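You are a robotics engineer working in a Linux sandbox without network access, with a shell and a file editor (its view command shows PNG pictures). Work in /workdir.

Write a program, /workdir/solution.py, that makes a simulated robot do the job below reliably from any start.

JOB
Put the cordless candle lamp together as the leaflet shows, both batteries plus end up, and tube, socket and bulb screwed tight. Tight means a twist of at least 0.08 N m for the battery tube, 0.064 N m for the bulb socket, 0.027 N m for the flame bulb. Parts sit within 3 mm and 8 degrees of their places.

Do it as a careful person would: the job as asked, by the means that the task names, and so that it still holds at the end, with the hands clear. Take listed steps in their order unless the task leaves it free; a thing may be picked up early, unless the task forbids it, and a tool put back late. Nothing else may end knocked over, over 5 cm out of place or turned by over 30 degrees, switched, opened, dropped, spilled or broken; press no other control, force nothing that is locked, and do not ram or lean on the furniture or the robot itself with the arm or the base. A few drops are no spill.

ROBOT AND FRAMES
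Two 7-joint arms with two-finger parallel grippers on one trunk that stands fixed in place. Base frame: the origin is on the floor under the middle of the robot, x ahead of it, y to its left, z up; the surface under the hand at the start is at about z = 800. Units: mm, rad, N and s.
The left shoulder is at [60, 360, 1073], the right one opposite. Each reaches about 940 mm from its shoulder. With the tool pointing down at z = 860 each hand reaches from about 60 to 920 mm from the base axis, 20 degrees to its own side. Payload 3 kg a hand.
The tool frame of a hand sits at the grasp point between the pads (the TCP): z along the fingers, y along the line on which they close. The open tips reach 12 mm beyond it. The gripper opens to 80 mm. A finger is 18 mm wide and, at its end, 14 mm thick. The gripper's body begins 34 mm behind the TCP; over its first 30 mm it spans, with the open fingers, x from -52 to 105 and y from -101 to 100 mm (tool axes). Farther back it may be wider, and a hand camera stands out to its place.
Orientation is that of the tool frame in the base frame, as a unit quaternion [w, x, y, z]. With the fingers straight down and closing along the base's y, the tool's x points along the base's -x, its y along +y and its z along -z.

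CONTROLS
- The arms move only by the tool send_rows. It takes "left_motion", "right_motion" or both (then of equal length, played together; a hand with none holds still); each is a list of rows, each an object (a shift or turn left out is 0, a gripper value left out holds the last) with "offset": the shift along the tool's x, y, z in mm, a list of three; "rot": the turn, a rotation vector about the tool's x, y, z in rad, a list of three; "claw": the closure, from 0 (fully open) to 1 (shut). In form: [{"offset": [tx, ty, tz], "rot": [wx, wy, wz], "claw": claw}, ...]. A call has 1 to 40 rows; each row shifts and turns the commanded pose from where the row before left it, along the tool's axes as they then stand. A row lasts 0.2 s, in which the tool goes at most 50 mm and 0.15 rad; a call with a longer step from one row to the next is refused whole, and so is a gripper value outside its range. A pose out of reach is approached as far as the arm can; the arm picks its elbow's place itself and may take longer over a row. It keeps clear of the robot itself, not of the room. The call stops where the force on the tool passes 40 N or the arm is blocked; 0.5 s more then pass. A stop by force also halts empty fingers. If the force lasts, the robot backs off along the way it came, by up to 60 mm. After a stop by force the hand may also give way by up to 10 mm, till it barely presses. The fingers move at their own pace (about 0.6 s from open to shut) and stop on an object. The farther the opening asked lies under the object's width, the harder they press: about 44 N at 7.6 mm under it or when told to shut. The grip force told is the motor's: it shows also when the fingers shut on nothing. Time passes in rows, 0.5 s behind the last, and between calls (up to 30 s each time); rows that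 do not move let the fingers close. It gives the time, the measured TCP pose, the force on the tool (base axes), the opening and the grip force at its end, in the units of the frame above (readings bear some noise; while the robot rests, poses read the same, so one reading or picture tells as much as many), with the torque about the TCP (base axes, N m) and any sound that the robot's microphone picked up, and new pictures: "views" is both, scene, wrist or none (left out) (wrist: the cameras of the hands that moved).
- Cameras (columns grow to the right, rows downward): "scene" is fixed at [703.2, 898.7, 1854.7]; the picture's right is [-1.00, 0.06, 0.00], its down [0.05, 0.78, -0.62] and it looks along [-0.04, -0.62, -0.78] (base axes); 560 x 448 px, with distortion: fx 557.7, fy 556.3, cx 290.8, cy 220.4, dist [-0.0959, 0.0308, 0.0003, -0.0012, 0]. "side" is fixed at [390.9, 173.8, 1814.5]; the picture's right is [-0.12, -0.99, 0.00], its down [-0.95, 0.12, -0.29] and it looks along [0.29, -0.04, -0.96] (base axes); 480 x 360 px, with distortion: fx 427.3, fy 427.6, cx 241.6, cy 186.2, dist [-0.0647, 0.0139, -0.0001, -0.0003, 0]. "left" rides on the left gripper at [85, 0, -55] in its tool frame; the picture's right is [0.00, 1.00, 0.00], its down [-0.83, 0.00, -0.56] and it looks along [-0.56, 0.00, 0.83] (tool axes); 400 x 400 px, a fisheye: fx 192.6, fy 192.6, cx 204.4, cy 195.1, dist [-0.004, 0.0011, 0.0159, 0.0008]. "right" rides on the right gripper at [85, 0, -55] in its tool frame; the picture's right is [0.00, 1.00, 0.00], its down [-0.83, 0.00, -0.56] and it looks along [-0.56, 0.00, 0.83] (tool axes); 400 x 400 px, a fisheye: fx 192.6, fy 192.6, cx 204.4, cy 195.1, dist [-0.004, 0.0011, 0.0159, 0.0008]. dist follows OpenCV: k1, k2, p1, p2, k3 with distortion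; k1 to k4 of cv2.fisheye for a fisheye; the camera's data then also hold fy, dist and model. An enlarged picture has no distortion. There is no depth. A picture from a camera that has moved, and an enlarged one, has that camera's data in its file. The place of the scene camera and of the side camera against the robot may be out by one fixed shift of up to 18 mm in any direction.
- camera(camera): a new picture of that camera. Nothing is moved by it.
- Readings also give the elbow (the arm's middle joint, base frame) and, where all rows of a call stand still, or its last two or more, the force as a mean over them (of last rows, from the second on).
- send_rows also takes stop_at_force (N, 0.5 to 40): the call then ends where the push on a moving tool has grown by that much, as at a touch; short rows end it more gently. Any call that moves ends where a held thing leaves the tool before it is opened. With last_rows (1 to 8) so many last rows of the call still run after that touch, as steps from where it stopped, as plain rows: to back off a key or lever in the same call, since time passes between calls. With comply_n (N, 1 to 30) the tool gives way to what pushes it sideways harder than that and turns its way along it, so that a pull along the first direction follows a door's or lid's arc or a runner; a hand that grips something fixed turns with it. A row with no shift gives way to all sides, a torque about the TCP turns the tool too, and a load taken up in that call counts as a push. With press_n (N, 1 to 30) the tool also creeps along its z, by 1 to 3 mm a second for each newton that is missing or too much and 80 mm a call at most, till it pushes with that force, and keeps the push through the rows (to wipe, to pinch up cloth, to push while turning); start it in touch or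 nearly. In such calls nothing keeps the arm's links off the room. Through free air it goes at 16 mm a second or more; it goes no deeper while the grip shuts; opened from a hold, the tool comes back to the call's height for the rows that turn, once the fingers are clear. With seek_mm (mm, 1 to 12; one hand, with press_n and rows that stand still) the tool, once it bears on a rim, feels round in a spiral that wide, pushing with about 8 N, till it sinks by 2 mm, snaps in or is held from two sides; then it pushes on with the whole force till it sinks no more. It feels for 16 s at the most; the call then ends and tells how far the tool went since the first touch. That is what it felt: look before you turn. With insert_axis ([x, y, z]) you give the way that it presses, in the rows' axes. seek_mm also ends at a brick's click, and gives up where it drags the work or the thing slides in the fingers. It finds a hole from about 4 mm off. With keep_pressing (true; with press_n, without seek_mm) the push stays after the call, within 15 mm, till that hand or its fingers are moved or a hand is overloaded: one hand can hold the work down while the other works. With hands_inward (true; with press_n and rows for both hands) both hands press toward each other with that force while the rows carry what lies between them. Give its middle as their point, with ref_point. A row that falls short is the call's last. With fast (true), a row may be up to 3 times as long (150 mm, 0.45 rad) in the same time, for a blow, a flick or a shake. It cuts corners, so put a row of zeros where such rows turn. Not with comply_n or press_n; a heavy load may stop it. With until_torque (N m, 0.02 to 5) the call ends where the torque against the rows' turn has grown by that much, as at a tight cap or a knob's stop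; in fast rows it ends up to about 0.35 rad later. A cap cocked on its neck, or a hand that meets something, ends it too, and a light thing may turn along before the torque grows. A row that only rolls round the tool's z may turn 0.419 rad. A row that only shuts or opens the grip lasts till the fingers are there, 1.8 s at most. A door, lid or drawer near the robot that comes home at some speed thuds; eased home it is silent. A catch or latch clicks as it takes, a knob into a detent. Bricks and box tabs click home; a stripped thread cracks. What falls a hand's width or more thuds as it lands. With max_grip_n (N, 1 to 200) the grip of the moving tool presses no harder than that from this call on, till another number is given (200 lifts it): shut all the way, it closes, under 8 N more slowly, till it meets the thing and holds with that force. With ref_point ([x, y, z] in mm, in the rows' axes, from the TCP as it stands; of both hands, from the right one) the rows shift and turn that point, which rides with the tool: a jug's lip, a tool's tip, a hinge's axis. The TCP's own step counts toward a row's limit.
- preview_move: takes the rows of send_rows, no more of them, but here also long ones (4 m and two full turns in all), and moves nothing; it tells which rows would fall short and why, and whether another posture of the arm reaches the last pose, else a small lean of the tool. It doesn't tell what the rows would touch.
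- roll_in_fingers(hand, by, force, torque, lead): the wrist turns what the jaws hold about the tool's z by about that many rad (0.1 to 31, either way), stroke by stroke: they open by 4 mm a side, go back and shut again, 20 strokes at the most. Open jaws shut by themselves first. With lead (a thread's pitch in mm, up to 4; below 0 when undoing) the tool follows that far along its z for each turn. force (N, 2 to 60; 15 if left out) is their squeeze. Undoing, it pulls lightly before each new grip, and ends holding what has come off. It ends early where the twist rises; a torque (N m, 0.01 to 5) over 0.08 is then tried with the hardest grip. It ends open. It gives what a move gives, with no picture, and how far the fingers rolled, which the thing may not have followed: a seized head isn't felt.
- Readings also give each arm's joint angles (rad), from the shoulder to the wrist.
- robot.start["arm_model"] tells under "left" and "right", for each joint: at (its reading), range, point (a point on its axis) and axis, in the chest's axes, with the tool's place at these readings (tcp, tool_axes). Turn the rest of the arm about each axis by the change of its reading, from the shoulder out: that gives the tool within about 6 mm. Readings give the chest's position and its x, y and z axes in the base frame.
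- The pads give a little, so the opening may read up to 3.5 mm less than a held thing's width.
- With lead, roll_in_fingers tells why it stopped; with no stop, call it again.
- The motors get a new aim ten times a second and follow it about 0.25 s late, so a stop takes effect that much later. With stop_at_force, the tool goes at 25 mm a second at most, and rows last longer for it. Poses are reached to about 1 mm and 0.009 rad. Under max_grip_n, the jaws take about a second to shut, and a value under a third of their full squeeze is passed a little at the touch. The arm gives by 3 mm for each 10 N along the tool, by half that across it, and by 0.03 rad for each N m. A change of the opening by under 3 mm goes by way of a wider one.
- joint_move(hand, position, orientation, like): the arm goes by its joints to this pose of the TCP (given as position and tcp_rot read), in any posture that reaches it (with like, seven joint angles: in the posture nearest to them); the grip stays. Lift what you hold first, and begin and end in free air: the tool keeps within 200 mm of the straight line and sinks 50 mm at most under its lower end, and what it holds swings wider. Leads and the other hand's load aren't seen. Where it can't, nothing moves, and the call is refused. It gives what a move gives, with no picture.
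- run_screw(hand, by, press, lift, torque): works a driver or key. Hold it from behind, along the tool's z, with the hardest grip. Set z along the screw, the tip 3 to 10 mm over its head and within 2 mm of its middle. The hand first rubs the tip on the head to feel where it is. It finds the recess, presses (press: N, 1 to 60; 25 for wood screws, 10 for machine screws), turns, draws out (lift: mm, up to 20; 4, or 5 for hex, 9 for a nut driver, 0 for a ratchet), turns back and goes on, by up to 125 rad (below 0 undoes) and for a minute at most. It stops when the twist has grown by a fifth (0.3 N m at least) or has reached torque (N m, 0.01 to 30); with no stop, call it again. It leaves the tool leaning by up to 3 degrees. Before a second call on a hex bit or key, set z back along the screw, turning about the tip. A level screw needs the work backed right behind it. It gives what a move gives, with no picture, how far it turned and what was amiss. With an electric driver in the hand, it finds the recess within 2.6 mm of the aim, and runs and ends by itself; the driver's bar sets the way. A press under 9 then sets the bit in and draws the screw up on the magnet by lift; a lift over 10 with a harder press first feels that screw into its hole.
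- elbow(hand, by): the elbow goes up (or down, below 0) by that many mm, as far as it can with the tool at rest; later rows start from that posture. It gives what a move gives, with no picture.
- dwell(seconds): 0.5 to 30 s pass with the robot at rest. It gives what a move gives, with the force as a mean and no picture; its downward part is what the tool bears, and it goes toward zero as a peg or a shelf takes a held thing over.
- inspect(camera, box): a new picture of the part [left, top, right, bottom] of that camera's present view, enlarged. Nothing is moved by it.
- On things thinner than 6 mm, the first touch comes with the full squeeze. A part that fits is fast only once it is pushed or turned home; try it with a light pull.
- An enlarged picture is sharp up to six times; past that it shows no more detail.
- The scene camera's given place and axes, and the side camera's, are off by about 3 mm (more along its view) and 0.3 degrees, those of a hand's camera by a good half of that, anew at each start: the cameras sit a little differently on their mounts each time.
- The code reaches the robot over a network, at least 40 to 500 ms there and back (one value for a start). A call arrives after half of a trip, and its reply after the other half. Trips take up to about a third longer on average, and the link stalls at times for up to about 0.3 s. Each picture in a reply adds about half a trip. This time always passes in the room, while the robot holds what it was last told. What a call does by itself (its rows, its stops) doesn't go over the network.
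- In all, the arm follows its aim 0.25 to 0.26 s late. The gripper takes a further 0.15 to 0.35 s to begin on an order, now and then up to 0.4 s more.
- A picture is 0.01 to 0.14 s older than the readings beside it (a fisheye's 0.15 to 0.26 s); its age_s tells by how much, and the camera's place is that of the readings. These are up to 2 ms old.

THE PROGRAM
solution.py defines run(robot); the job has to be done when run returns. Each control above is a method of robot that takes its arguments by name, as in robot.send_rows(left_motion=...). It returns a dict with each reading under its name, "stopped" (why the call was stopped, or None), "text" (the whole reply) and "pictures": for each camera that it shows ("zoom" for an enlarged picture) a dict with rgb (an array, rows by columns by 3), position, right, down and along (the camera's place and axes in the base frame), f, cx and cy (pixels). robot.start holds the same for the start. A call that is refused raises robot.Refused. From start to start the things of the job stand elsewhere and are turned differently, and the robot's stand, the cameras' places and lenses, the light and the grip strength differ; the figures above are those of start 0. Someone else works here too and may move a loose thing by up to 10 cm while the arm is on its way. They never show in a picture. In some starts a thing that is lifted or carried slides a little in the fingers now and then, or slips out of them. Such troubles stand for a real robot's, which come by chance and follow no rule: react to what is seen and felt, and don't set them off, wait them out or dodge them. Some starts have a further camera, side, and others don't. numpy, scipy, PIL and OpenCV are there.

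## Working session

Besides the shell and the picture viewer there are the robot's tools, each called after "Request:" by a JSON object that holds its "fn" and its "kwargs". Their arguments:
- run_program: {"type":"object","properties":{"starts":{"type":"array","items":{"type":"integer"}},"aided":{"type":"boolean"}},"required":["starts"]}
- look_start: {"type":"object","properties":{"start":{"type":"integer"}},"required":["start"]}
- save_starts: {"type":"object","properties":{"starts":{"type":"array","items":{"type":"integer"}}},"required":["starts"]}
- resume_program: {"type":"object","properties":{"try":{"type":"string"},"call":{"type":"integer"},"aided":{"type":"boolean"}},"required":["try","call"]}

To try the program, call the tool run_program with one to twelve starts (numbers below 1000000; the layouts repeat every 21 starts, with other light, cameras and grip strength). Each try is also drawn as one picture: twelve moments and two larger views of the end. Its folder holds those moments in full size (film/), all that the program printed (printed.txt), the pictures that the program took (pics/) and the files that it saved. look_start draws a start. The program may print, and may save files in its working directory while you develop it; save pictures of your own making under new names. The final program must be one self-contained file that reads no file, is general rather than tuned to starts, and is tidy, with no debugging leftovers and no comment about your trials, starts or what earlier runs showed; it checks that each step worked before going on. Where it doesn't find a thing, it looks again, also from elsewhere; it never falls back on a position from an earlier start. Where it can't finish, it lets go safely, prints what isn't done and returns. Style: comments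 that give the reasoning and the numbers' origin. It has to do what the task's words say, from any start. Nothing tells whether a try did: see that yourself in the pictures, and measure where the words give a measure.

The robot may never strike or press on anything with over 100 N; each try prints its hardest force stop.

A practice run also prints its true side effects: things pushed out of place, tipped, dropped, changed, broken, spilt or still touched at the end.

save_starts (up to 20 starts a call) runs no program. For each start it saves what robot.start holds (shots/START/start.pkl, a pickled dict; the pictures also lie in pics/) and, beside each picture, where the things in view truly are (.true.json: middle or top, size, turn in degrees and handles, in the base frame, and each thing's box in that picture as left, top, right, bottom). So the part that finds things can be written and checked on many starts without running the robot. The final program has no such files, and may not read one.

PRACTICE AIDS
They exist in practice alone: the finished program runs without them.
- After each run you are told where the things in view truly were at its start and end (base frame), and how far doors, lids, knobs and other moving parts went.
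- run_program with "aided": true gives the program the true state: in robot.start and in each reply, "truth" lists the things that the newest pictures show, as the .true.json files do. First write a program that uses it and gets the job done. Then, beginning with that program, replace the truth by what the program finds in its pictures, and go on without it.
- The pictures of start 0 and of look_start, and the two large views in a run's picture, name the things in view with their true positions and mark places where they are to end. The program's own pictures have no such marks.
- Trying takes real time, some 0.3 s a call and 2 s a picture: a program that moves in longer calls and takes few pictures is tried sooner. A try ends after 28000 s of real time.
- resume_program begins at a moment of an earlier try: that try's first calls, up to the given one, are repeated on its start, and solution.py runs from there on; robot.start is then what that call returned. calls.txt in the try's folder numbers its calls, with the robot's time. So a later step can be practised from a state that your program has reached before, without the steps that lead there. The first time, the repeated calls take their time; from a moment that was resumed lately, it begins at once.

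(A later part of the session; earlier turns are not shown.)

```bash
cd /workdir && cat src/1_vision.py
```

```text
# ---------------------------------------------------------------------------------------------
# Pictures
# ---------------------------------------------------------------------------------------------

CAMERA_PLACE = np.array([85.0, 0.0, -55.0])     # in the tool frame, from the task
CAMERA_AXES = unit(np.array([[0.0, 1.0, 0.0], [-0.8268, 0.0, -0.5625], [-0.5625, 0.0, 0.8268]]))

# Each colour is a short line in the plane (log red/green, log blue/green), with a width. The
# plane's origin is the sideboard's blue, which takes out the camera's cast and the light; the
# lines were read off pixels of the parts themselves.
HUES = ((BLUE, (-0.03, 0.02), (0.03, -0.03), 0.07), (CYAN, (-0.30, 0.06), (-0.80, 0.15), 0.10),
        (GREY, (0.15, -0.17), (0.28, -0.38), 0.07), (BRASS, (0.36, -0.62), (0.50, -1.25), 0.06),
        (WOOD, (0.47, -0.58), (0.52, -0.64), 0.05), (AMBER, (0.57, -0.90), (0.62, -1.40), 0.05),
        (GREEN, (-0.30, -0.80), (-0.10, -0.50), 0.13), (GREEN, (-0.25, -0.75), (0.10, -0.70), 0.10),
        (RED, (1.20, -0.25), (2.40, -0.25), 0.25))
HUE_STEP, HUE_LIMIT = 0.02, 2.6


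def hue_chart():
    """The colour of each cell of that plane: the nearest line's, counted in its widths."""
    steps = span(HUE_LIMIT, HUE_STEP)
    cells = grid(steps, steps)
    distances = []
    for _, start, end, width in HUES:
        along = np.subtract(end, start)
        share = np.clip((cells - start) @ along / (along @ along), 0, 1)
        distances.append(np.linalg.norm(cells - start - np.outer(share, along), axis=1) / width)
    chart = np.array([hue[0] for hue in HUES], np.uint8)[np.argmin(distances, 0)]
    return np.where(np.min(distances, 0) < 3, chart, 0).astype(np.uint8).reshape(len(steps), -1)


HUE_CHART = hue_chart()


def table_colour(picture):
    """The median of the clearly blue pixels; the sideboard is the only large blue thing."""
    pixels = picture["rgb"].reshape(-1, 3) + 4.0
    blue = pixels[(pixels[:, 2] > 1.3 * pixels[:, 0]) & (pixels[:, 2] > 30)]
    if len(blue) < 0.03 * len(pixels):
        raise Trouble("the sideboard is not in view")
    return np.median(blue, axis=0)


class View:
    """A picture of a hand's camera, with the pose that the tool had when it was taken."""

    def __init__(self, picture, opening, offset=np.zeros(3), mount_error=np.zeros(3), balance=None):
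        self.picture = picture
        self.rgb = picture["rgb"].astype(np.float32)
        self.size = np.array(self.rgb.shape[1::-1])
        self.axes = np.array([picture["right"], picture["down"], picture["along"]], float)
        # The given place is the tool's pose with the nominal mount, but for a steady offset from
        # the arm's own readings; so it tells that pose too.
        self.tool_rotation = Rotation.from_matrix(self.axes.T @ CAMERA_AXES).as_matrix()
        self.tool_position = picture["position"] + offset - self.tool_rotation @ CAMERA_PLACE
        self.eye = self.tool_position + self.tool_rotation @ (CAMERA_PLACE + mount_error)
        self.centre = np.array([picture["cx"], picture["cy"]]) - 0.5    # pixels count from their middles here
        self.focal = np.array([picture["f"], picture.get("fy", picture["f"])])
        self.lens = picture["dist"] if picture.get("model") == "fisheye" else None
        self.open = self.past_hand(opening)
        self.colours = None if balance is None else self.classify(balance)
        self.slopes = {}

    def bent(self, angle):
        """How far from the centre, in focal lengths, a ray at this angle to the axis lands."""
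        if self.lens is None:
            return np.tan(np.minimum(angle, 1.5))
        return angle * (1 + sum(k * np.minimum(angle, 1.3) ** (2 * n + 2) for n, k in enumerate(self.lens)))

    def project(self, points):
        local = (points - self.eye) @ self.axes.T
        off = np.maximum(np.hypot(local[..., 0], local[..., 1]), 1e-9)
        scale = self.bent(np.arctan2(off, local[..., 2])) / off
        return self.centre + self.focal * local[..., :2] * scale[..., None]

    def on_level(self, pixels, z):
        """Where the rays of these pixels meet the level plane at height z."""
        flat = (pixels - self.centre) / self.focal
        angles = np.linspace(0, 1.4, 600)
        angle = np.interp(np.linalg.norm(flat, axis=-1, keepdims=True), self.bent(angles), angles)
        rays = np.concatenate([unit(flat) * np.sin(angle), np.cos(angle)], -1) @ self.axes
        return self.eye + rays * (z - self.eye[2]) / np.minimum(rays[..., 2:], -1e-3)

    def pixel_size(self, point):
        pair = self.project(np.array([point, point + self.axes[0]]))
        return 1 / np.linalg.norm(pair[1] - pair[0])

    def read(self, image, points):
        """The pixels of an image of this view at these points in space, 0 outside it."""
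        pixels = np.round(self.project(points)).astype(int)
        inside = ((pixels >= 0) & (pixels < self.size)).all(-1)
        pixels = np.clip(pixels, 0, self.size - 1)
        return image[pixels[..., 1], pixels[..., 0]] * inside

    def fill(self, image, points, value):
        """Paint the convex outline of some points."""
        pixels = np.clip(self.project(points), -4000, 4000)
        cv2.fillConvexPoly(image, cv2.convexHull(np.round(16 * pixels).astype(np.int32)), int(value), shift=4)

    def paint(self, image, part, value=None, swell=0.0):
        """Paint a part stretch by stretch, far end first, in its colours or with one value."""
        outline = part.kind.outline
        eye_height = (self.eye - part.base) @ part.axis
        stretches = sorted(zip(outline, outline[1:]), key=lambda ends: -abs(ends[0][0] + ends[1][0] - 2 * eye_height))
        for low, high in stretches:
            ends = np.vstack([part.circle(height, radius + swell) for height, radius, _ in (low, high)])
            self.fill(image, ends, high[2] if value is None else value)
        if value is None and part.kind.bore and not 0 < eye_height < part.kind.height:
            self.fill(image, part.circle(np.clip(eye_height, 0, part.kind.height), part.kind.bore), ANY)

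    def past_hand(self, opening):
        """The mask of the pixels that show the room, not the hand or the lens's black rim."""
        mask = np.ones(self.rgb.shape[:2], np.uint8)
        palm = [(22, 22, y, y + 20, -35, -35) for y in range(-110, 110, 20)]
        for box in [*finger_boxes(opening), *palm]:
            corners = grid(box[:2], box[2:4], box[4:])
            if box in palm:
                corners = np.vstack([corners, corners + (0, 0, -45)])
            self.fill(mask, self.tool_position + corners @ self.tool_rotation.T, 0)
        if self.lens is not None:
            mask[cv2.blur(self.rgb.max(2), (3, 3)) < 8] = 0
        return cv2.erode(mask, np.ones((3, 3), np.uint8))

    def hide(self, parts):
        """Leave out the pixels that these parts cover."""
        for part in parts:
            self.paint(self.open, part, 0, swell=1.5)

    def classify(self, balance):
        logs = np.log((cv2.GaussianBlur(self.rgb, (0, 0), 0.6) + 4) / balance)
        cells = np.clip((logs - logs[..., 1:2] + HUE_LIMIT) / HUE_STEP + 0.5, 0, len(HUE_CHART) - 1).astype(int)
        return HUE_CHART[cells[..., 0], cells[..., 2]]

    def edge_strength(self, points, directions, blur):
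        """From 0 to 1, how clear an edge runs along these directions at the points (any number
        of sets of them). A step of 12 grey levels counts half, so faint edges have their say."""
        blur = round(max(blur, 1.0), 1)
        if blur not in self.slopes:
            smooth = cv2.GaussianBlur(self.rgb, (0, 0), blur)
            across, down = (cv2.Sobel(smooth, cv2.CV_32F, x, 1 - x, scale=2.5 * blur / 8) for x in (1, 0))
            self.slopes[blur] = np.dstack([(across ** 2).mean(2), (across * down).mean(2), (down ** 2).mean(2)])
        pixels = self.project(points).astype(np.float32)
        middle = points[len(points) // 2]
        x, y = unit(self.project(middle + 0.1 * directions) - self.project(middle)).T
        xx, xy, yy = np.moveaxis(cv2.remap(self.slopes[blur], pixels, None, cv2.INTER_LINEAR), -1, 0)
        crossing = np.maximum(xx * y * y - 2 * xy * x * y + yy * x * x, 0)
        step = np.maximum(np.sqrt(crossing) - np.sqrt(np.maximum(xx + yy - crossing, 0)), 0)
        return step / (step + 12)


def edges_of(part, view, others=()):
    """Points and directions of the rims and flanks that the view sees of a part."""
    points, directions = [], []
    to_eye = view.eye - part.base
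    eye_height, sides = to_eye @ part.axis, part.sides(to_eye)
    eye_distance = max(np.linalg.norm(view.eye - part.at(eye_height)), 1e-3)
    for height, radius in part.kind.rims:
        angles = np.linspace(0, 2 * np.pi, int(np.clip(4 * radius, 16, 90)), endpoint=False)
        points.append(part.at(height) + radius * spokes(angles, sides))
        directions.append(spokes(angles + np.pi / 2, sides))
    # The line of sight grazes each stretch at some angle round the axis. Between the stretches the
    # contour runs round the part, which is all there is of it when the bulb is seen end on.
    levels, radii, _ = np.transpose(part.kind.outline)
    slopes = np.diff(radii) / np.diff(levels)
    grazing = np.arccos(np.clip((radii[1:] + slopes * (eye_height - levels[1:])) / eye_distance, -1, 1))
    for n, side in itertools.product(range(len(slopes)), (-1, 1)):
        heights, spoke = np.arange(levels[n] + 1, levels[n + 1], 2.0), spokes(side * grazing[n], sides)
        if np.sin(grazing[n]) > 0.3:
            points.append(part.at(heights) + np.outer(part.kind.radius(heights), spoke))
            directions.append(np.tile(unit(part.axis + slopes[n] * spoke), (len(heights), 1)))
        if n and part.kind is BULB:
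            angles = side * np.arange(*np.sort(grazing[n - 1:n + 1]), 1.5 / radii[n])[1:]
            points.append(part.at(levels[n]) + radii[n] * spokes(angles, sides))
            directions.append(spokes(angles + np.pi / 2, sides))
    points, directions = np.vstack(points), np.vstack(directions)
    sight_lines = points + np.multiply.outer(np.geomspace(0.7, 150, 70), unit(view.eye - points))
    seen = view.read(view.open, points) > 0
    for body in (part, *others):
        seen &= ~body.blocks(sight_lines).any(0)
    return points[seen], directions[seen]


def align(view, edges, reach, finest=0.2, doubt=0.003):
    """Fit a model to the picture's edges by searching grids that get ever finer.

    edges(values) gives the model's points and directions, and how each value moves the points.
    Each value is searched as far as its reach; a little doubt for each mm keeps those near zero
    that the picture does not tell. Returns the values and the mean edge strength.
    """
    reach = np.array(reach, float)
    values = np.zeros(len(reach))
    while True:
        points, directions, motions = edges(values)
        if len(points) < 12:
            return values, 0.0
        step = max(reach.max() / (12 if len(reach) < 3 else 6), finest / 2)
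        trials = grid(*(span(one, step) for one in reach))
        blur = max(0.8 * step, finest) / view.pixel_size(points.mean(0))
        scores = view.edge_strength(points + np.tensordot(trials, motions, 1), directions, blur).mean(1)
        best = np.argmax(scores - doubt * np.linalg.norm(values + trials, axis=1))
        values = values + trials[best]
        if step <= finest / 2:
            return values, scores[best]
        reach = np.minimum(reach, 2 * step)


def fit(view, part, shifts, reach, swing=None, others=(), above=-np.inf):
    """Shift a part along some directions till its edges above some z fit best. With swing, as
    (axis, height of the pivot on the part, greatest angle), it is turned as well."""
    normal, height, angle = swing or (UP, 0.0, 0.0)
    lever = max(height, part.kind.widest)       # turns the angle into mm at the lower end

    def moved(values):
        return part.swung(normal * values[-1] / lever, part.at(height)).shifted(values[:-1] @ shifts)

    def edges(values):
        trial = moved(values if swing else np.append(values, 0.0))
        points, along = edges_of(trial, view, others)
        points, along = points[points[:, 2] > above], along[points[:, 2] > above]
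        swinging = [np.cross(normal, points - trial.at(height)) / lever] if swing else []
        return points, along, np.array([*sliding(points, shifts), *swinging])

    values, strength = align(view, edges, [reach] * len(shifts) + [angle * lever] * bool(swing))
    return moved(values if swing else np.append(values, 0.0)), strength


def sliding(points, directions):
    return np.array([np.tile(direction, (len(points), 1)) for direction in directions])


def cap_strength(view, battery):
    """How clearly the rim and the nub of a battery's plus end show; it has 1 mm of play in the tube."""
    angles = np.arange(24) * np.pi / 12
    points = np.vstack([battery.at(height) + radius * heading(angles) for height, radius in battery.kind.rims[-2:]])
    along = np.tile(heading(angles + np.pi / 2), (2, 1))
    return align(view, lambda shift: (points + shift, along, sliding(points, np.eye(3))), (1.5, 1.5, 2))[1]


def find_mount_error(view):
    """How far the camera sits from its nominal place, from the pads of the fully open hand.

    The lines are the pad's sharp borders in the tool frame, as the mean of many cameras has them.
    """
    lines = np.array([[(8.3, 50.1, -4.5), (8.3, 50.1, 6)], [(8.3, 41.5, 9.9), (8.3, 48.5, 9.9)],
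                      [(7, 48.4, -6), (-7, 48.4, -6)], [(-8.3, 41.5, -6), (-8.3, 47, -6)],
                      [(-8.3, 40, -5), (-8.3, 40, -1)]])
    lines = np.vstack([lines, lines * (1, -1, 1)]) @ view.tool_rotation.T
    points = view.tool_position + np.linspace(lines[:, 0], lines[:, 1], 8).reshape(-1, 3)
    directions = np.tile(unit(lines[:, 1] - lines[:, 0]), (8, 1))
    axes = view.tool_rotation.T
    return align(view, lambda error: (points - error @ axes, directions, -sliding(points, axes)), (6, 6, 6), 0.1, 0.0)


def likeness(part, view):
    """How well the picture's colours bear a part out, and how much of it the view could show.

    The first is the share of its outline that has the right colour (a geometric mean, so that
    each of its colours has to be there), less the share of a 3 mm band around it that has the
    part's mark too: a patch of something larger is not the part.
    """
    corners = view.project(np.vstack([part.circle(height, part.kind.widest + 3, 8) for height in (0, part.kind.height)]))
    low, high = np.clip([corners.min(0) - 2, corners.max(0) + 3], 0, view.size).astype(int)
    shown = view.read(view.open, part.skin).mean()
    if shown < 0.15 or (high - low).min() < 3:
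        return 0.0, 0.0
    window = np.s_[low[1]:high[1], low[0]:high[0]]
    canvas = np.zeros_like(view.open)
    view.paint(canvas, part)
    expected, colours, seen = canvas[window], view.colours[window], view.open[window] > 0
    width = 2 * int(np.clip(3 / view.pixel_size(part.middle), 2, 12)) + 1
    band = (cv2.dilate(expected, np.ones((width, width), np.uint8)) > 0) & (expected == 0) & seen
    hits, weights = [0.01], [1e-9]
    for colour in set(np.unique(expected[seen])) - {0, ANY}:
        patch = colours[(expected == colour) & seen]
        hits.append(max(np.mean(patch & colour > 0), 0.01))
        weights.append(np.sqrt(len(patch)))
    spill = np.mean(colours[band] == part.kind.mark[0]) if band.any() else 0.0
    return np.exp(np.average(np.log(hits), weights=weights)) - spill, shown


def patches(view, colour, z):
    """Middles and areas of the picture's patches of one colour, taken to lie at height z."""
    mask = ((view.colours == colour) & (view.open > 0)).astype(np.uint8)
    mask = cv2.morphologyEx(mask, cv2.MORPH_CLOSE, np.ones((3, 3), np.uint8))
    _, _, stats, middles = cv2.connectedComponentsWithStats(mask)
    for pixels, middle in zip(stats[1:, cv2.CC_STAT_AREA], middles[1:]):
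        if pixels >= 6:
            point = view.on_level(middle, z)
            yield point, pixels * view.pixel_size(point) ** 2
```

```bash
cd /workdir && cat src/2_room.py
```

```text
# ---------------------------------------------------------------------------------------------
# What stands where
# ---------------------------------------------------------------------------------------------

CELL = 2.0                                      # of the map of the table
MAP_X, MAP_Y = np.arange(400, 1150, CELL), np.arange(-800, 900, CELL)    # more than the arms reach
LEAFLET_WIDTH, LEAFLET_DEPTH = 420.0, 195.0     # an A3 sheet on an easel, measured
LEAFLET_PROFILE = ((0, 130, 145, LEAFLET_DEPTH), (3, 267, 267, 30))      # depth against height
BLOCK_HEIGHT = 20.0
OTHER_HEIGHT = 100.0                            # allowed for things of unknown shape
SPOTTED = 0.35                                  # least likeness of a part that counts as seen


class Room:
    """The sideboard's top and the things on it that have to stay as they are."""

    def __init__(self, views):
        self.cells = grid(MAP_X, MAP_Y, [TABLE]).reshape(len(MAP_X), len(MAP_Y), 3)
        seen = np.any([view.read(view.open, self.cells) for view in views], 0)
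        blue = self.coloured(views, BLUE, 0) > 0
        top = max(self.regions(blue, 10), key=np.sum, default=None)
        if top is None:
            raise Trouble("the sideboard's top is not in view")
        rows, columns = top.sum(1), top.sum(0)
        self.front, self.back = MAP_X[rows > 0.15 * rows.max()][[0, -1]]
        self.right, self.left = MAP_Y[columns > 0.15 * columns.max()][[0, -1]]
        self.leaflet = self.find_leaflet(seen * (2.0 * blue - 1))
        self.points = self.leaflet_points()
        self.boxes = []
        # What else hides the top from all sides over more than 50 mm is the foot, told by its
        # brass, or the wooden block, or some other thing.
        covered = seen & ~blue & self.holds(self.cells, 4)
        brass, wood = self.coloured(views, BRASS, 10), self.coloured(views, WOOD, BLOCK_HEIGHT)
        for region in self.regions(covered, 50):
            if brass[region].mean() < 0.4:
                outline = cv2.minAreaRect(self.cells[region][:, :2].astype(np.float32))
                self.add_box(outline, BLOCK_HEIGHT if wood[region].mean() > 0.4 else OTHER_HEIGHT)

    def coloured(self, views, colour, height):
        """For each cell, the share of the views with it in sight that show this colour there."""
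        points = self.cells + height * UP
        votes = sum(view.read(view.open * (view.colours == colour), points).astype(float) for view in views)
        return votes / np.maximum(sum(view.read(view.open, points) for view in views), 1)

    @staticmethod
    def regions(mask, least_width):
        disc = cv2.getStructuringElement(cv2.MORPH_ELLIPSE, (int(least_width / CELL) | 1,) * 2)
        count, labels = cv2.connectedComponents(cv2.morphologyEx(mask.astype(np.uint8), cv2.MORPH_OPEN, disc))
        return [labels == label for label in range(1, count)]

    def find_leaflet(self, blueness):
        """The middle of the sheet's lower edge and the level direction in which it leans away.

        That edge is a line of the sheet's width with bare top before it and beyond both ends.
        """
        offsets = span(LEAFLET_WIDTH / 2 + 30, CELL)
        offsets = grid(offsets, offsets).reshape(len(offsets), -1, 2)
        best = (0.6, None)
        for angle in span(0.8, 0.02):
            away = heading(angle)
            depth, along = offsets @ away[:2], np.abs(offsets @ (-away[1], away[0]))
            before = (depth < 0) & (depth > -12) & (along < LEAFLET_WIDTH / 2)
            behind = (depth > 0) & (depth < 12) & (along < LEAFLET_WIDTH / 2)
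            beyond = (depth > 0) & (depth < 12) & (np.abs(along - LEAFLET_WIDTH / 2 - 12) < 12)
            pattern = 0.4 * before / before.sum() - 0.4 * behind / behind.sum() + 0.2 * beyond / beyond.sum()
            scores = cv2.filter2D(blueness, -1, pattern) * (self.cells[..., 0] < self.back - 100)
            if scores.max() > best[0]:
                best = (scores.max(), (self.cells.reshape(-1, 3)[scores.argmax()], away))
        return best[1]

    def leaflet_points(self):
        if self.leaflet is None:
            return np.zeros((0, 3))
        middle, away = self.leaflet
        depth, along, height = grid(np.arange(0, LEAFLET_DEPTH, 6), span(LEAFLET_WIDTH / 2 + 3, 14), [0]).T
        height = np.interp(depth, *LEAFLET_PROFILE)
        ends = np.abs(along) > LEAFLET_WIDTH / 2
        sheet = middle + np.outer(depth, away) + np.outer(along, np.cross(UP, away)) + np.outer(height, UP)
        flanks = (sheet[ends] - np.multiply.outer(np.arange(14, 270, 14), UP)[:, None]).reshape(-1, 3)
        return np.vstack([sheet, flanks[flanks[:, 2] > TABLE]])

    def add_box(self, outline, height):
        (x, y), size, degrees = outline
        middle, half, axes = np.array([x, y, TABLE]), np.add(size, 2) / 2, turn(np.radians(degrees) * UP)
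        local = grid(span(half[0], 10), span(half[1], 10), np.arange(height, 0, -14))
        outer = (np.abs(local[:, :2]) > half - 1).any(1) | (local[:, 2] == height)
        self.points = np.vstack([self.points, middle + local[outer] @ axes.T])
        self.boxes.append((middle, half, axes))

    def holds(self, points, margin=0.0):
        """Whether these points lie over the bare top, with a margin to its edges and to what
        stands on it. Behind the leaflet does not count."""
        x, y = points[..., 0], points[..., 1]
        inside = np.min([x - self.front, self.back - x, y - self.right, self.left - y], 0) > margin
        if self.leaflet is not None:
            middle, away = self.leaflet
            beside = np.abs((points - middle) @ np.cross(UP, away)) - LEAFLET_WIDTH / 2
            inside &= np.maximum(beside, (middle - points) @ away) > margin
        for middle, half, axes in self.boxes:
            inside &= (np.abs((points - middle) @ axes[:, :2]) - half).max(-1) > margin
        return inside

    def hide_leaflet(self, view):
        """Leave out the sheet's pixels: its drawings have the colours of the parts."""
        if self.leaflet is not None:
            middle, away = self.leaflet
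            top = LEAFLET_PROFILE[0][1] * away + LEAFLET_PROFILE[1][1] * UP
            corners = grid(span(LEAFLET_WIDTH / 2, 21), np.linspace(0, 1, 9))
            corners = (middle + np.outer(corners[:, 0], np.cross(UP, away)) + np.outer(corners[:, 1], top)).reshape(-1, 9, 3)
            for row, column in itertools.product(range(len(corners) - 1), range(8)):
                view.fill(view.open, corners[row:row + 2, column:column + 2].reshape(-1, 3), 0)


def backing(part, views):
    """The part's likeness over the views, each counting by how much of it they could show."""
    scores, shown = np.transpose([likeness(part, view) for view in views])
    return scores @ shown / max(shown.sum(), 0.6)


def settle(part, views):
    """Move a guess about on the table till the views back it best."""
    score = backing(part, views)
    for step in (6.0, 3.0, 1.5):
        for _ in range(4):
            trials = [part.shifted(step * heading(quarter * np.pi / 2)) for quarter in range(4)]
            if not part.upright:
                trials += [part.swung(way * step / part.kind.height * UP, part.middle) for way in (-1.5, 1.5)]
            scores = [backing(trial, views) for trial in trials]
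            if max(scores) <= score:
                break
            score, part = max(scores), trials[np.argmax(scores)]
    return score, part


def apart(one, other):
    """Whether two parts could both be where they are thought to be."""
    return not (one.contains(other.at(np.linspace(1, other.kind.height - 1, 9)), other.kind.radius(5)).any()
                or other.contains(one.at(np.linspace(1, one.kind.height - 1, 9)), one.kind.radius(5)).any())


def spot(models, views, room, others):
    """The best backed pose, with its score, for a part that is none of the others. The models are
    the ways in which it may stand or lie; each is put with its mark on every patch of that colour."""
    kind = models[0].kind
    colour, height = kind.mark
    places = []
    for view in views:
        for point, area in patches(view, colour, models[0].at(height)[2]):
            if area > 0.25 * kind.widest ** 2 and room.holds(point, -10):
                if all(np.linalg.norm(point - place) > 5 for place in places):
                    places.append(point)
    guesses = [model.shifted(place - model.at(height)) for place in places for model in models]
    guesses = [guess for guess in guesses if all(apart(guess, other) for other in others)]
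    guesses.sort(key=lambda guess: -backing(guess, views))
    found = [settle(guess, views) for guess in guesses[:3 if len(models) == 1 else 6]]
    found = [(score, part) for score, part in found if all(apart(part, other) for other in others)]
    return max(found, key=lambda pair: pair[0], default=(0.0, None))


def find(kind, views, room, others):
    """A part of this kind, or None. One that has slipped out of the fingers may have toppled, unless it
    is flat. Standing parts score over 0.65, and other things under 0.2."""
    options = [spot([standing(kind, 0, 0)], views, room, others)]
    if options[0][0] < 0.65 and kind.topples:
        options.append(spot([lying(kind, 0, 0, angle) for angle in np.arange(16) * np.pi / 8], views, room, others))
    score, part = max(options, key=lambda pair: pair[0])
    return part if score > SPOTTED else None
```

```bash
cd /workdir && cat src/3_hand.py
```

```text
# ---------------------------------------------------------------------------------------------
# The hand's shape and the arm's reach
# ---------------------------------------------------------------------------------------------
# A pose is six numbers: the TCP, the tool's lean from straight down as a level rotation vector,
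# and its yaw. The yaw is not wrapped, so it also tells which way round the wrist is wound.

PAD = 3.0           # the grooves in the pads cross this far beyond the TCP
FULL_OPEN = 80.0
# As (x, x, y, y, z, z) in the tool frame, from the task and side views of a hand: the palm, the
# box on its back, the camera, the camera's bracket, the wrist and the lug on the wrist.
HAND_BOXES = ((-21, 21, -103, 103, -130, -34), (-54, -21, -19, 19, -86, -43), (74, 111, -24, 24, -86, -48),
              (21, 80, -24, 24, -102, -68), (-45, 45, -45, 45, -300, -103), (-62, 0, -92, 0, -160, -110))
UPPER_ARM, FOREARM = 326.6, 392.8       # from the joints' places in the arm model
WRIST_DROP, WRIST_OFFSET = 207.0, 88.0
FOREARM_KINK = 0.21                     # between the forearm's joint axis and its line
FOREARM_RADIUS, FOREARM_BULGE = 60.0, 78.0      # the wrist's housing stands out to one side
WIND = (-1.75, 3.3)                     # the last joint's range, less a third of a rad at each end


def finger_boxes(opening):
    """Tip and shank of both fingers, in the same form."""
    inner = opening / 2
    return [(-x, x, *sorted((side * (inner + near), side * (inner + far))), back, front)
            for side in (-1, 1) for x, near, far, back, front in ((10, 0, 15, -7, 12), (13, 8, 27, -36, -7))]


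def rotation_of(poses):
    poses = np.asarray(poses)
    return turn(poses[..., [3, 4, 5]] * (1, 1, 0)) @ turn(poses[..., [3, 4, 5]] * UP) * (-1, 1, -1)


def poses_for(point, local, yaws, tilts):
    """Poses with these yaws, tilted about the tool's y, that put a point of the tool on `point`."""
    yaws, tilts = np.broadcast_arrays(yaws, tilts)
    poses = np.stack([0 * yaws, 0 * yaws, 0 * yaws, tilts * np.sin(yaws), -tilts * np.cos(yaws), yaws], -1)
    poses[..., :3] = point - rotation_of(poses) @ local
    return poses


def by_ends(held):
    return abs(held.axis[1]) > 0.95


def tilt_of(held, like=None):
    """The tilt of the tool with which a part in the fingers stands upright, or lies like another."""
    tilt = 0.0 if by_ends(held) else np.arctan2(-held.axis[0], -held.axis[2])
    return tilt if like is None else tilt - np.sign(tilt) * np.arccos(like.axis[2])


def shifted(poses, shifts):
    return poses + shifts @ np.eye(3, 6)


def raised(poses, by):
    return shifted(poses, np.multiply.outer(by, UP))


def between(start, end, pace):
    """Poses from one to another; pace(gone, left) gives the length of each step. The steps also
    keep under the 0.15 rad that a row may turn."""
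    length = max(np.linalg.norm(end[:3] - start[:3]), 1e-6)
    angle = np.linalg.norm(end[3:5] - start[3:5]) + abs(end[5] - start[5])
    longest = 0.135 * length / max(angle, 1e-9)
    gone = [0.0]
    while gone[-1] < length:
        gone.append(min(gone[-1] + min(pace(gone[-1], length - gone[-1]), longest), length))
    return start + np.outer(np.array(gone[1:]) / length, end - start)


def line(start, end):
    """A straight way that starts gently and ends in short rows, which are met more exactly."""
    return between(start, end, lambda gone, left: min(45, 8 + gone, 1 + 0.6 * left))


class Reach:
    """What poses an arm can take, by a plain model with the elbow up."""

    def __init__(self, shoulder, sign):
        self.shoulder = shoulder
        self.sign = sign        # the arms mirror each other: +1 right, -1 left

    def wrist(self, poses):
        tool = rotation_of(poses)[..., 2]
        flange = poses[..., :3] - WRIST_DROP * tool
        return flange - WRIST_OFFSET * square_to(flange - self.shoulder, tool)

    def spare(self, poses):
        """How much farther the arm could stretch."""
        return UPPER_ARM + FOREARM - np.linalg.norm(self.wrist(poses) - self.shoulder, axis=-1)

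    def forearm(self, poses):
        """Unit vectors along the forearm and square to it, downward."""
        line = self.wrist(poses) - self.shoulder
        length = np.linalg.norm(line, axis=-1, keepdims=True)
        cosine = (length ** 2 + FOREARM ** 2 - UPPER_ARM ** 2) / (2 * length * FOREARM)
        dip = np.arccos(np.clip(cosine, -1, 1)) + FOREARM_KINK
        along = np.cos(dip) * line / length + np.sin(dip) * square_to(-UP, line / length)
        return along, square_to(-line, along)

    def wind(self, poses):
        """How far the last joint is wound; screwing a part on lowers the yaw."""
        outward = square_to(self.forearm(poses)[0], rotation_of(poses)[..., 2])
        outward = np.einsum("...i,...ij->...j", outward, turn(poses[..., 3:] * (1, 1, 0)))
        return self.sign * (poses[..., 5] - np.arctan2(outward[..., 1], outward[..., 0]))

    def allows(self, poses, spare=4.0):
        """Also keeps the tool below the forearm's line or well beside it: the wrist bends little
        upward, and has to spin to get past that line."""
        along, below = self.forearm(poses)
        tool = rotation_of(poses)[..., 2]
        bend, swing = np.sum(tool * below, -1), np.abs(np.sum(tool * np.cross(along, below), -1))
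        wind = self.wind(poses)
        return ((self.spare(poses) > spare) & ((bend > 0.06) | ((swing > 0.35) & (bend > -0.1)))
                & (wind > WIND[0] - 0.05) & (wind < WIND[1] + 0.05))

    def pulled_in(self, poses, spare=4.0):
        """The same poses, but drawn toward the shoulder where they are out of reach."""
        for _ in range(3):
            inward = unit((self.shoulder - poses[..., :3]) * (1, 1, 0))
            poses = shifted(poses, inward * np.maximum(spare - self.spare(poses), 0)[..., None])
        return poses

    def bearing(self, point):
        return np.arctan2(point[1] - self.shoulder[1], point[0] - self.shoulder[0])

    def yaws(self, point, step=0.17):
        """The yaws that the hand can take over a point, from one end of its wind to the other."""
        return self.bearing(point) + self.sign * np.linspace(*WIND, int(np.ptp(WIND) / step) + 1)

    def yaws_along(self, part, skew=0.0):
        """Those yaws with which the fingers close across a lying part, or so much askew of that."""
        yaws = part.bearing + np.unique(grid(np.pi * np.arange(-3, 4), [-skew, skew]).sum(1).round(6))
        usable = self.yaws(part.base)
        return yaws[(yaws > usable.min()) & (yaws < usable.max())]

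    def clearance(self, poses, opening, points, room, held=None):
        """For each pose, the least distance of the hand, the forearm and a held part from these
        points, from the wall and, but for the fingers, from the table."""
        poses = np.atleast_2d(poses)
        rotations, wrists = rotation_of(poses), self.wrist(poses)
        corners = np.vstack([grid(box[:2], box[2:4], box[4:]) for box in HAND_BOXES])
        corners = poses[:, None, :3] + corners @ rotations.transpose(0, 2, 1)
        bulges = unit(np.cross(self.forearm(poses)[0], rotations[..., 2]))
        offsets = (points - wrists[:, None]).astype(np.float32)
        for way, ends in ((bulges, (0, FOREARM_BULGE)), (square_to(self.shoulder - wrists, bulges), (0, 300))):
            offsets -= np.clip(np.einsum("kni,ki->kn", offsets, way), *ends)[..., None] * way[:, None]
        forearm = np.minimum(np.linalg.norm(offsets, axis=-1).min(1, initial=np.inf),
                             wrists[:, 2] + FOREARM_BULGE * np.minimum(bulges[:, 2], 0) - TABLE)
        return np.min([room.back - corners[..., 0].max(1), corners[..., 2].min(1) - TABLE,
                       forearm - FOREARM_RADIUS, hand_gaps(poses, opening, points, held)], 0)


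def hand_gaps(poses, opening, points, held=None):
    """For each pose, the least distance of these points from the hand and what it holds."""
    offsets = points - poses[:, None, :3]
    near = (np.linalg.norm(offsets, axis=-1) < 280).any(0)
    local = (offsets[:, near] @ rotation_of(poses)).astype(np.float32)
    gaps = []
    for box in np.array([*HAND_BOXES, *finger_boxes(opening)], np.float32):
        outside = np.maximum(np.maximum(box[::2] - local, local - box[1::2]), 0)
        gaps.append(np.sqrt(np.einsum("kni,kni->kn", outside, outside)))
    if held is not None:
        height = (local - held.base) @ held.axis
        beside = np.linalg.norm(local - held.at(height), axis=-1) - held.kind.widest
        gaps.append(np.hypot(np.maximum(beside, 0), np.maximum(np.maximum(-height, height - held.kind.height), 0)))
    return np.min(gaps, axis=(0, 2), initial=100.0)


def lowest_point(pose, held):
    """How far the hand, with what it holds, reaches below the TCP."""
    points = [grid(box[:2], box[2:4], box[4:]) for box in (*HAND_BOXES, *finger_boxes(FULL_OPEN))]
    return -(np.vstack(points if held is None else [*points, held.skin]) @ rotation_of(pose)[2]).min()


class Arm:
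    """One arm: its moves, its grip and its camera."""

    def __init__(self, robot, side):
        self.robot, self.side = robot, side
        start = robot.start
        shoulder = np.array(start["arm_model"][side]["point"][0]) @ start["chest axes"] + start["chest position"]
        self.reach = Reach(shoulder, 1 if side == "right" else -1)
        self.held = None            # the part in the fingers, in the tool frame
        self.shunned = []           # grips that have failed
        self.take_readings(start)
        self.aim = self.pose        # rows add to the commanded pose, which is not told
        self.lens = start["pictures"][side]
        self.offset = self.pose[:3] - View(self.lens, self.opening).tool_position
        self.mount_error = self.balance = None

    def take_readings(self, reply):
        w, x, y, z = reply[f"{self.side}_tcp_rot"]
        rotation = Rotation.from_quat([x, y, z, w]).as_matrix()
        lean = unit(np.cross(-UP, rotation[:, 2])) * np.arccos(np.clip(-rotation[2, 2], -1, 1))
        across = turn(-lean) @ rotation[:, 1]
        self.pose = np.array([*reply[f"{self.side}_position"], *lean[:2], np.arctan2(-across[0], across[1])])
        joints = reply[f"{self.side}_joint angles"]
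        self.pose[5] -= 2 * np.pi * np.round(self.reach.sign * (joints[6] + self.reach.wind(self.pose)) / (2 * np.pi))
        self.drift = abs(joints[2])     # the upper arm's roll, zero with the elbow up
        self.opening = reply[f"{self.side}_grip_width"]
        self.force = np.linalg.norm(reply[f"{self.side}_force"])

    def rows_to(self, poses):
        poses = np.vstack([self.aim, poses])
        rotations = rotation_of(poses)
        shifts = np.einsum("ni,nij->nj", np.diff(poses[:, :3], axis=0), rotations[:-1])
        turns = Rotation.from_matrix(rotations[:-1].transpose(0, 2, 1) @ rotations[1:]).as_rotvec()
        return [{"offset": shift.tolist(), "rot": rot.tolist()} for shift, rot in zip(shifts, turns)]

    def send(self, rows, **options):
        reply = self.robot.send_rows(**{f"{self.side}_motion": rows}, **options)
        self.take_readings(reply)
        if self.held is not None and self.opening < 0.3 * self.held.kind.width:
            name, self.held, self.aim = self.held.kind.name, None, self.pose
            raise Trouble(f"the {name} left the fingers")
        return reply

    def can_follow(self, poses):
        """Ask the robot itself. A third of the poses tell as much as all."""
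        poses = poses[::-1][::max(3, len(poses) // 39 + 1)][::-1]
        reply = self.robot.preview_move(**{f"{self.side}_motion": self.rows_to(poses)})
        return "row" not in str(reply.get(f"{self.side} hand would fall short"))

    def follow(self, poses, opening=None, **options):
        """Go through these poses, a row each. Returns the last reply."""
        for first in range(0, len(poses), 39):
            chunk = poses[first:first + 39]
            last = first + 39 >= len(poses)
            rows = self.rows_to(chunk) + [{}] * last
            if opening is not None:
                rows[0]["claw"] = 1 - opening / FULL_OPEN
            reply = self.send(rows, **{name: value for name, value in options.items() if last or name != "views"})
            if reply["stopped"] or "press_n" in options:
                self.aim = self.pose
                break
            # A pose is met to about 1 mm. Within that, the reading and the sum of the rows are
            # both fair guesses of the commanded pose; beyond it, only the reading is.
            miss = self.pose - chunk[-1]
            astray = np.linalg.norm(miss[:3]) > 3 or np.abs(miss[3:]).max() > 0.015
            self.aim = chunk[-1] + miss * last * (1.0 if astray else 0.4)
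        return reply

    def go(self, poses, **options):
        """Follow a way through free air, and make sure of its end. The heaviest part weighs 4 N."""
        goal, sinking = poses[-1], poses[0][2] < self.aim[2]
        for _ in range(3):
            reply = self.follow(poses, **options)
            if reply["stopped"] or self.force > 8 or (sinking and "leant on" in reply["text"]):
                raise Trouble(f"the {self.side} arm met something")
            miss = self.pose - goal
            if np.linalg.norm(miss[:3]) < 3 and np.abs(miss[3:]).max() < 0.015:
                return reply
            if np.linalg.norm(miss[:3]) > 25:
                break
            poses = line(self.aim, goal)
        raise Trouble(f"the {self.side} arm fell {np.linalg.norm(miss[:3]):.0f} mm short")

    def move(self, goal, **options):
        return self.go(line(self.aim, goal), **options)

    def take_posture(self, joints):
        """Change to the posture nearest to these joint angles, with the tool ending where it is."""
        x, y, z, w = Rotation.from_matrix(rotation_of(self.pose)).as_quat().tolist()
        with suppress(self.robot.Refused):
            self.take_readings(self.robot.joint_move(hand=self.side, position=self.pose[:3].tolist(),
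                                                     orientation=[w, x, y, z], like=joints))
            self.aim = self.pose

    def roll(self, yaw, pace=0.41, press=None, torque=None):
        """Turn the upright tool about its z, which rows may do by 0.419 rad. Tells whether the
        torque grew by so much."""
        count = max(int(np.ceil(abs(self.aim[5] - yaw) / pace)), 1)
        rows = [{"rot": [0, 0, (self.aim[5] - yaw) / count]}] * count
        if press is None:
            reply = self.send([{"offset": [0, 0, self.aim[2] - self.pose[2]]}, *rows, {}])
        else:
            reply = self.send(rows + [{}], press_n=press, until_torque=torque)
        # A press leaves the commanded pose deeper than the real one, by 0.6 mm for each N.
        self.aim = self.pose if reply["stopped"] else raised(self.pose, -0.6 * (press or 0))
        return "torque" in (reply["stopped"] or "")

    def feel(self, goal, pace, force):
        """Go straight at `pace` mm a row till the push grows by `force`; tells if it did."""
        return bool(self.follow(between(self.aim, goal, lambda gone, left: pace), stop_at_force=force)["stopped"])

    def seek(self, direction):
        """Feel for an opening within 3 mm, pushing along a direction in the tool frame."""
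        self.send([{}] * 2, press_n=6, seek_mm=3, insert_axis=direction.tolist())
        self.aim = self.pose

    def shut(self, force):
        self.send([{"claw": 1.0}], max_grip_n=force)

    def open(self, opening):
        self.held = None
        self.send([{"claw": 1 - min(opening, FULL_OPEN) / FULL_OPEN}], max_grip_n=200)

    def holding(self, pose=None):
        """The held part in the base frame."""
        pose = self.pose if pose is None else pose
        return self.held.carried(pose[:3], rotation_of(pose))

    def calibrate(self, picture):
        error, strength = find_mount_error(View(picture, self.opening))
        if strength < 0.6:
            raise Trouble(f"the {self.side} camera does not show its fingers")
        self.mount_error, self.balance = error, table_colour(picture)

    def view(self, picture):
        return View(picture, self.opening, self.offset, self.mount_error, self.balance)

    def zoom(self, box):
        return self.view(self.robot.inspect(camera=self.side, box=box)["pictures"]["zoom"])

    def look_at(self, points, margin=10.0):
        """An enlarged picture with these points in it, and a margin in mm around them."""
        rotation = rotation_of(self.pose)
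        right, down, along = CAMERA_AXES @ rotation.T
        place = self.pose[:3] + rotation @ CAMERA_PLACE
        wide = View({**self.lens, "position": place, "right": right, "down": down, "along": along}, self.opening)
        pixels = wide.project(points)
        side = np.ptp(pixels, axis=0).max() + 2 * margin / wide.pixel_size(points.mean(0))
        side = np.clip(side, wide.size[0] / 6, 0.6 * wide.size[0])      # sharp up to six times
        corner = np.clip((pixels.min(0) + pixels.max(0) - side) / 2, 0, wide.size - side)
        return self.zoom([int(value) for value in (*corner, *(corner + side))])
```

```bash
cd /workdir && cat src/4_plan.py
```

```text
# ---------------------------------------------------------------------------------------------
# Choosing grips and places
# ---------------------------------------------------------------------------------------------
# Costs are counted in degrees of the tool's lean. A part gripped from straight above lies in the
# pads' grooves, where its place is known best; a lean brings parts beyond that into reach, and
# lets a lying part be turned upright.

TILTS = np.radians([0, -10, 10, -20, 20, 25, -30, 30, -40, 40, -45, -50, 50, -60])
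SKEWS = np.radians([0, 30, 55, 90])     # the shutting fingers turn a lying part, or take it by its ends
STEEPEST = (-1.27, 0.92)    # tilts from which the camera still sees how a part stands
PLAY = 20.0                 # the fingers open this much wider than the part
GAP = 15.0                  # kept over a part or the lamp while looking at it
SECOND_GRIP = 25.0          # cost of letting go of a part on the lamp and gripping it anew to screw it
DETOUR = 120.0              # cost of setting a part down elsewhere first
FOOT_MOVE = 30.0
HOPELESS = 900.0


@dataclass(frozen=True)
class Choice:
    """A pose for an arm. For a grip also the fingers' opening, the part, and how that is to be set
    down, if not on the lamp."""
    cost: float = np.inf
    arm: Arm = None
    pose: np.ndarray = None
    opening: float = None
    part: Part = None
    target: Part = None

    def dearer(self, cost):
        return replace(self, cost=self.cost + cost)


def cheapest(choices):
    return min(choices, key=lambda choice: choice.cost, default=Choice())


def opening_for(part, skew=0.0):
    """Askew, the part also passes along the fingers' 18 mm."""
    return min((part.kind.width + 18 * np.sin(skew)) / np.cos(skew) + PLAY, FULL_OPEN)


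def grip_poses(part, yaws, tilt, height=None):
    """The pads' middle goes to the part's grip height, or as near as the fingers' corners allow:
    they keep 1.2 mm over the table or the foot's dome."""
    poses = poses_for(part.at(height or part.kind.grip), PAD * UP, yaws, tilt)
    floor = TABLE + (17.5 if part.kind is FOOT else 0.0) + 1.2
    poses[..., 2] = np.maximum(poses[..., 2], floor + 12 * np.cos(tilt) + 9.5 * np.abs(np.sin(tilt)))
    return poses


def grips_on(part, reach, tilt, skew):
    """A standing part can be gripped at any yaw, a lying one at several places along it. Askew, the
    pads' edges must not pass its ends. Those of a short part may also be taken off the pads' middle."""
    if part.upright:
        return grip_poses(part, reach.yaws(part.base), tilt)
    kind, yaws = part.kind, reach.yaws_along(part, skew)
    if skew < SKEWS[-1]:
        margin = 6 + (9 + kind.width / 2) * np.tan(skew)
        heights = np.linspace(kind.grip, kind.grip - kind.leeway, 1 + 2 * int(np.ceil(kind.leeway / 45)))
        poses = [grip_poses(part, yaws, tilt, height) for height in heights if margin < height < kind.height - margin]
    else:
        poses = [grip_poses(part.shifted(aside * np.cross(UP, part.axis)), yaws, tilt, kind.height / 2)
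                 for aside in (0, -6, 6) if kind.height + PLAY < FULL_OPEN]
    return np.reshape(poses, (-1, 6))


def in_fingers(part, pose):
    """The part in the tool frame once the fingers have shut. They bring it to their middle plane,
    and a slim part that is about along them into their grooves."""
    held = part.seen_from(pose[:3], rotation_of(pose))
    if held.axis[2] < -0.9995:
        return Part(part.kind, held.base * (part.kind.width > 30, 0, 1), -UP)
    if by_ends(held):
        axis = held.axis.round()
        return Part(part.kind, held.middle * (1, 0, 1) - part.kind.height / 2 * axis, axis)
    height, axis = (PAD * UP - held.base) @ held.axis, unit(held.axis * (1, 0, 1))
    return Part(part.kind, held.at(height) * (1, 0, 1) - height * axis, axis)


def hover_over(part, poses):
    """The same poses with the finger tips a gap over the part's top."""
    return raised(poses, part.skin[:, 2].max() + GAP + 12 - poses[..., 2])


def placing_poses(target, held, yaws):
    return poses_for(target.base, held.base, yaws, tilt_of(held, target))


def mount_poses(lamp, held, height, yaws):
    return poses_for(lamp.at(height), held.base, yaws, tilt_of(held))


def lookout_poses(lamp, held, step, yaws):
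    """Over the lamp but a little beyond it, so that the held part does not hide its top."""
    camera_side = np.sign(np.cross(held.axis, CAMERA_PLACE - held.base)[1])
    return shifted(mount_poses(lamp, held, step.meets + GAP, yaws), -camera_side * (held.kind.widest + 12) * heading(yaws))


def in_groove(held):
    return held.axis[2] < -0.9999


@dataclass
class Scene:
    """What is known to stand where, and what the arms can do about it."""
    arms: list
    room: Room
    lamp: Part
    loose: list

    @property
    def parts(self):
        return [self.lamp, *self.loose]

    def having(self, old, new):
        """The scene with a part moved. None for the old one adds a part, for the new one removes it."""
        if old is self.lamp or (new and new.kind is self.lamp.kind):
            return replace(self, lamp=new or old)
        return replace(self, loose=[part for part in (*self.loose, new) if part and part is not old])

    def points(self, *but):
        return np.vstack([self.room.points, *(part.skin for part in self.parts if part not in but)])

    def passable(self, arm, poses):
        """Whether an arm can follow these poses 8 mm clear of everything, or as clear as their ends are."""
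        points = self.points(self.lamp if arm.held and arm.held.kind is FOOT else None)
        room = arm.reach.clearance(poses, FULL_OPEN, points, self.room, arm.held)
        return arm.reach.allows(poses, spare=0).all() and room.min() > np.clip(room[[0, -1]].min() - 2, 0, 8)

    def costs(self, arm, poses, before, opening, but=None):
        """How tight each of these poses is, when it is to be reached from one before it."""
        costs = np.full(len(poses), np.inf)
        usable = arm.reach.allows(poses) & arm.reach.allows(before) if len(poses) else []
        if np.any(usable):
            points, both = self.points(but), (poses[usable], before[usable])
            room = np.min([arm.reach.clearance(one, opening, points, self.room) for one in both], 0)
            spare = np.min([arm.reach.spare(one) for one in both], 0)
            costs[usable] = (0.25 * np.maximum(20 - room, 0) ** 2 + np.maximum(20 - spare, 0)
                             + np.abs(arm.reach.wind(both[0]) - np.mean(WIND)) + np.where(room < 2, np.inf, 0))
        for pose in arm.shunned:
            costs += DETOUR * (np.abs(poses - pose) < (20, 20, 20, 0.15, 0.15, 0.6)).all(1)
        return costs

    def easiest(self, arm, poses, before, opening, but=None):
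        costs = self.costs(arm, poses, before, opening, but)
        return cheapest(Choice(cost, arm, pose) for cost, pose in zip(costs, poses))

    def gripping(self, part, then, limit=np.inf):
        """The best grip on a part, counting then(arm, held), the choice that would follow it."""
        best = Choice()
        for skew, tilt, arm in itertools.product(SKEWS[:1 if part.upright else None], TILTS, self.arms):
            # With a positive tilt the camera is under the hand and sees the table too flatly.
            effort = np.degrees(abs(tilt) * (1.5 if tilt > 0 else 1.0) + 2 * skew)
            if effort >= min(best.cost, limit):
                continue
            poses, opening = grips_on(part, arm.reach, tilt, skew), opening_for(part, skew)
            costs = self.costs(arm, poses, hover_over(part, poses), opening, part) + effort
            for index in np.argsort(costs)[:1 if part.upright else None]:
                if costs[index] < min(best.cost, limit):
                    after = then(arm, in_fingers(part, poses[index]))
                    best = cheapest([best, Choice(costs[index] + after.cost, arm, poses[index], opening, part, after.target)])
        return best

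    def mounting(self, arm, held, step):
        """The pose with which a held part is let go of or screwed, lowest on the lamp."""
        lowest = self.lowest(held, step)
        if not STEEPEST[0] < tilt_of(held) < STEEPEST[1] or lowest > step.enters or by_ends(held):
            return Choice()
        yaws = arm.reach.yaws(self.lamp.base)
        poses = mount_poses(self.lamp, held, lowest, yaws)
        choice = self.easiest(arm, poses, lookout_poses(self.lamp, held, step, yaws), opening_for(held), self.lamp)
        return choice.dearer(SECOND_GRIP * (step.tight > 0 and not (in_groove(held) and self.serves(arm))))

    def lowest(self, held, step):
        """How far down a part can be taken before the hand comes within 2 mm of the lamp."""
        heights = np.arange(step.meets, step.seat - 1, -1.0)
        poses = raised(mount_poses(self.lamp, held, 0.0, 0.0), heights)
        blocked = hand_gaps(poses, held.kind.width, self.lamp.skin) < 2
        return heights[max(blocked.argmax() - 1, 0)] if blocked.any() else step.seat

    def serves(self, arm, margin=0.0):
        """Whether the hand can turn all the way round over the lamp, from the tube's grip up."""
        poses = poses_for(self.lamp.at(135.0), np.zeros(3), arm.reach.yaws(self.lamp.base, 0.4), 0.0)
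        return (arm.reach.allows(raised(poses, 80.0), spare=5 + margin).all()
                and arm.reach.clearance(poses, 50, self.room.points, self.room).min() > 5 + margin)

    @property
    def workable(self):
        """With a margin, since the foot creeps by up to a centimetre while parts are screwed on."""
        return any(self.serves(arm, 12.0) for arm in self.arms)

    def vantage(self, arm, lamp, beside, yaw):
        """An upright pose over the lamp, about at this yaw, with the lamp so far toward the camera."""
        yaws = arm.reach.yaws(lamp.base)
        poses = hover_over(lamp, poses_for(lamp.base, beside * heading(0.0), yaws, 0.0))
        free = arm.reach.allows(poses) & (arm.reach.clearance(poses, 50, self.points(), self.room) > 8)
        return poses[np.argmin(np.abs(yaws - yaw) + 100 * ~free)]

    def setting_down(self, arm, held, target, but=None):
        if not STEEPEST[0] < tilt_of(held, target) < STEEPEST[1]:
            return Choice()
        skew = SKEWS[-1] * by_ends(held)
        yaws = arm.reach.yaws(target.base) if target.upright else arm.reach.yaws_along(target, skew)
        poses = placing_poses(target, held, yaws)
        poses = poses[rotation_of(poses) @ held.axis @ target.axis > 0.9]
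        return replace(self.easiest(arm, poses, hover_over(target, poses), opening_for(held, skew), but), target=target)

    def free_places(self, size, near, but=None):
        """Places on the bare table for a thing of this radius, 45 mm apart and the best first: up to
        80 mm from the other parts and from the front edge counts, and so does being near a point."""
        room = self.room
        places = grid(np.arange(room.front, room.back, 15), np.arange(room.right, room.left, 15), [TABLE])
        places = places[room.holds(places, size + 12)]
        gaps = [np.linalg.norm((places[:, None] - part.skin)[..., :2], axis=-1).min(1)
                for part in self.parts if part is not but]
        gaps = np.min([*gaps, places[:, 0] - room.front], 0) - size
        order = np.argsort(np.linalg.norm(places - near, axis=1) / 8 - np.minimum(gaps, 80))
        places = places[order][gaps[order] > 12]
        while len(places):
            yield places[0]
            places = places[np.linalg.norm(places - places[0], axis=1) > 44]

    def targets(self, arm, part, toppled):
        """Ways to set a part down on its way to the lamp, where the hand gets at it from above. A toppled
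        one may also be laid with its upper end toward the shoulder or sideways, as a hand leans at ease."""
        kind = part.kind
        places = self.free_places(max(kind.widest, toppled * kind.height / 2), (part.middle + self.lamp.base) / 2, part)
        for place in itertools.islice((place for place in places if arm.reach.spare(np.pad(place + 120 * UP, (0, 3))) > 25), 10):
            yield standing(kind, *place[:2])
            yield from (lying(kind, *place[:2], arm.reach.bearing(place) + way) for way in (np.pi, 1.8, -1.8) if toppled)

    def moving(self, part, targets, rest, limit=np.inf):
        """The best grip with which to set a part down at one of an arm's targets, counting rest(target),
        the cost of what would follow. The first few targets that a grip allows are enough."""
        def then(arm, held):
            options = (self.setting_down(arm, held, target, part) for target in targets[arm])
            options = (option.dearer(rest(option.target)) for option in options if option.cost < limit)
            return cheapest(itertools.islice((option for option in options if option.cost < limit), 4))

        return self.gripping(part, then, limit)

    def bringing(self, part, step, detours=0, limit=np.inf):
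        """The first grip of the best way to bring a part to the lamp. On each detour, the part itself
        or one of its neighbours is set down elsewhere."""
        best = self.gripping(part, lambda arm, held: self.mounting(arm, held, step), limit)
        nearest = sorted(self.loose, key=lambda other: np.linalg.norm(other.middle - part.middle))
        for mover in nearest[:4] if detours else ():
            @cache
            def rest(target):
                return self.having(mover, target).bringing(target if mover is part else part, step, detours - 1, left).cost

            left = min(limit, best.cost) - DETOUR
            if left > 0 and (mover is part or rest(None) < left):
                targets = {arm: list(self.targets(arm, mover, not mover.upright)) for arm in self.arms}
                best = cheapest([best, self.moving(mover, targets, rest, left).dearer(DETOUR)])
        return best

    def fetching(self, step, detours=0):
        """The same for a step, with as few detours as will do; of two batteries, that which is easier."""
        best = Choice()
        for count in range(detours + 1):
            for part in self.loose if best.cost > (2 * count - 1) * DETOUR else ():
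                if part.kind is step.kind:
                    best = cheapest([best, self.bringing(part, step, count, min(best.cost, HOPELESS))])
        return best

    def cost_of_job(self, limit):
        """The cost of all steps with the foot where it is, counted only up to a limit."""
        scene, total = self, max(self.room.front + 90 - self.lamp.base[0], 0) / 3
        for count, step in enumerate(STEPS[1:], 1):
            scene = replace(scene, lamp=replace(self.lamp, kind=built(count)))
            grip = scene.fetching(step)
            part = grip.part or next((part for part in scene.loose if part.kind is step.kind), None)
            if part is not None and grip.cost > DETOUR:
                grip = cheapest([grip, scene.gripping(part, lambda arm, held: Choice(DETOUR)), Choice(4 * DETOUR)])
            total += grip.cost if part else 0.0
            scene = scene.having(part, None)
            if total > limit:
                break
        return total

    def moving_foot(self):
        """The grip with which to take the foot to a better place to build on, if that pays."""
        least = self.cost_of_job(np.inf) if self.workable else np.inf
        places = self.free_places(FOOT.widest, np.mean([part.base for part in self.parts], 0), self.lamp)
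        scenes = (replace(self, lamp=Part(FOOT, place, UP)) for place in places)
        best = None
        for scene in itertools.islice((scene for scene in scenes if scene.workable), 14):
            move = self.moving(self.lamp, dict.fromkeys(self.arms, [scene.lamp]), lambda target: FOOT_MOVE, least)
            cost = move.cost + (scene.cost_of_job(least - move.cost) if move.cost < least else 0.0)
            if cost < least:
                least, best = cost, move
        return best
```

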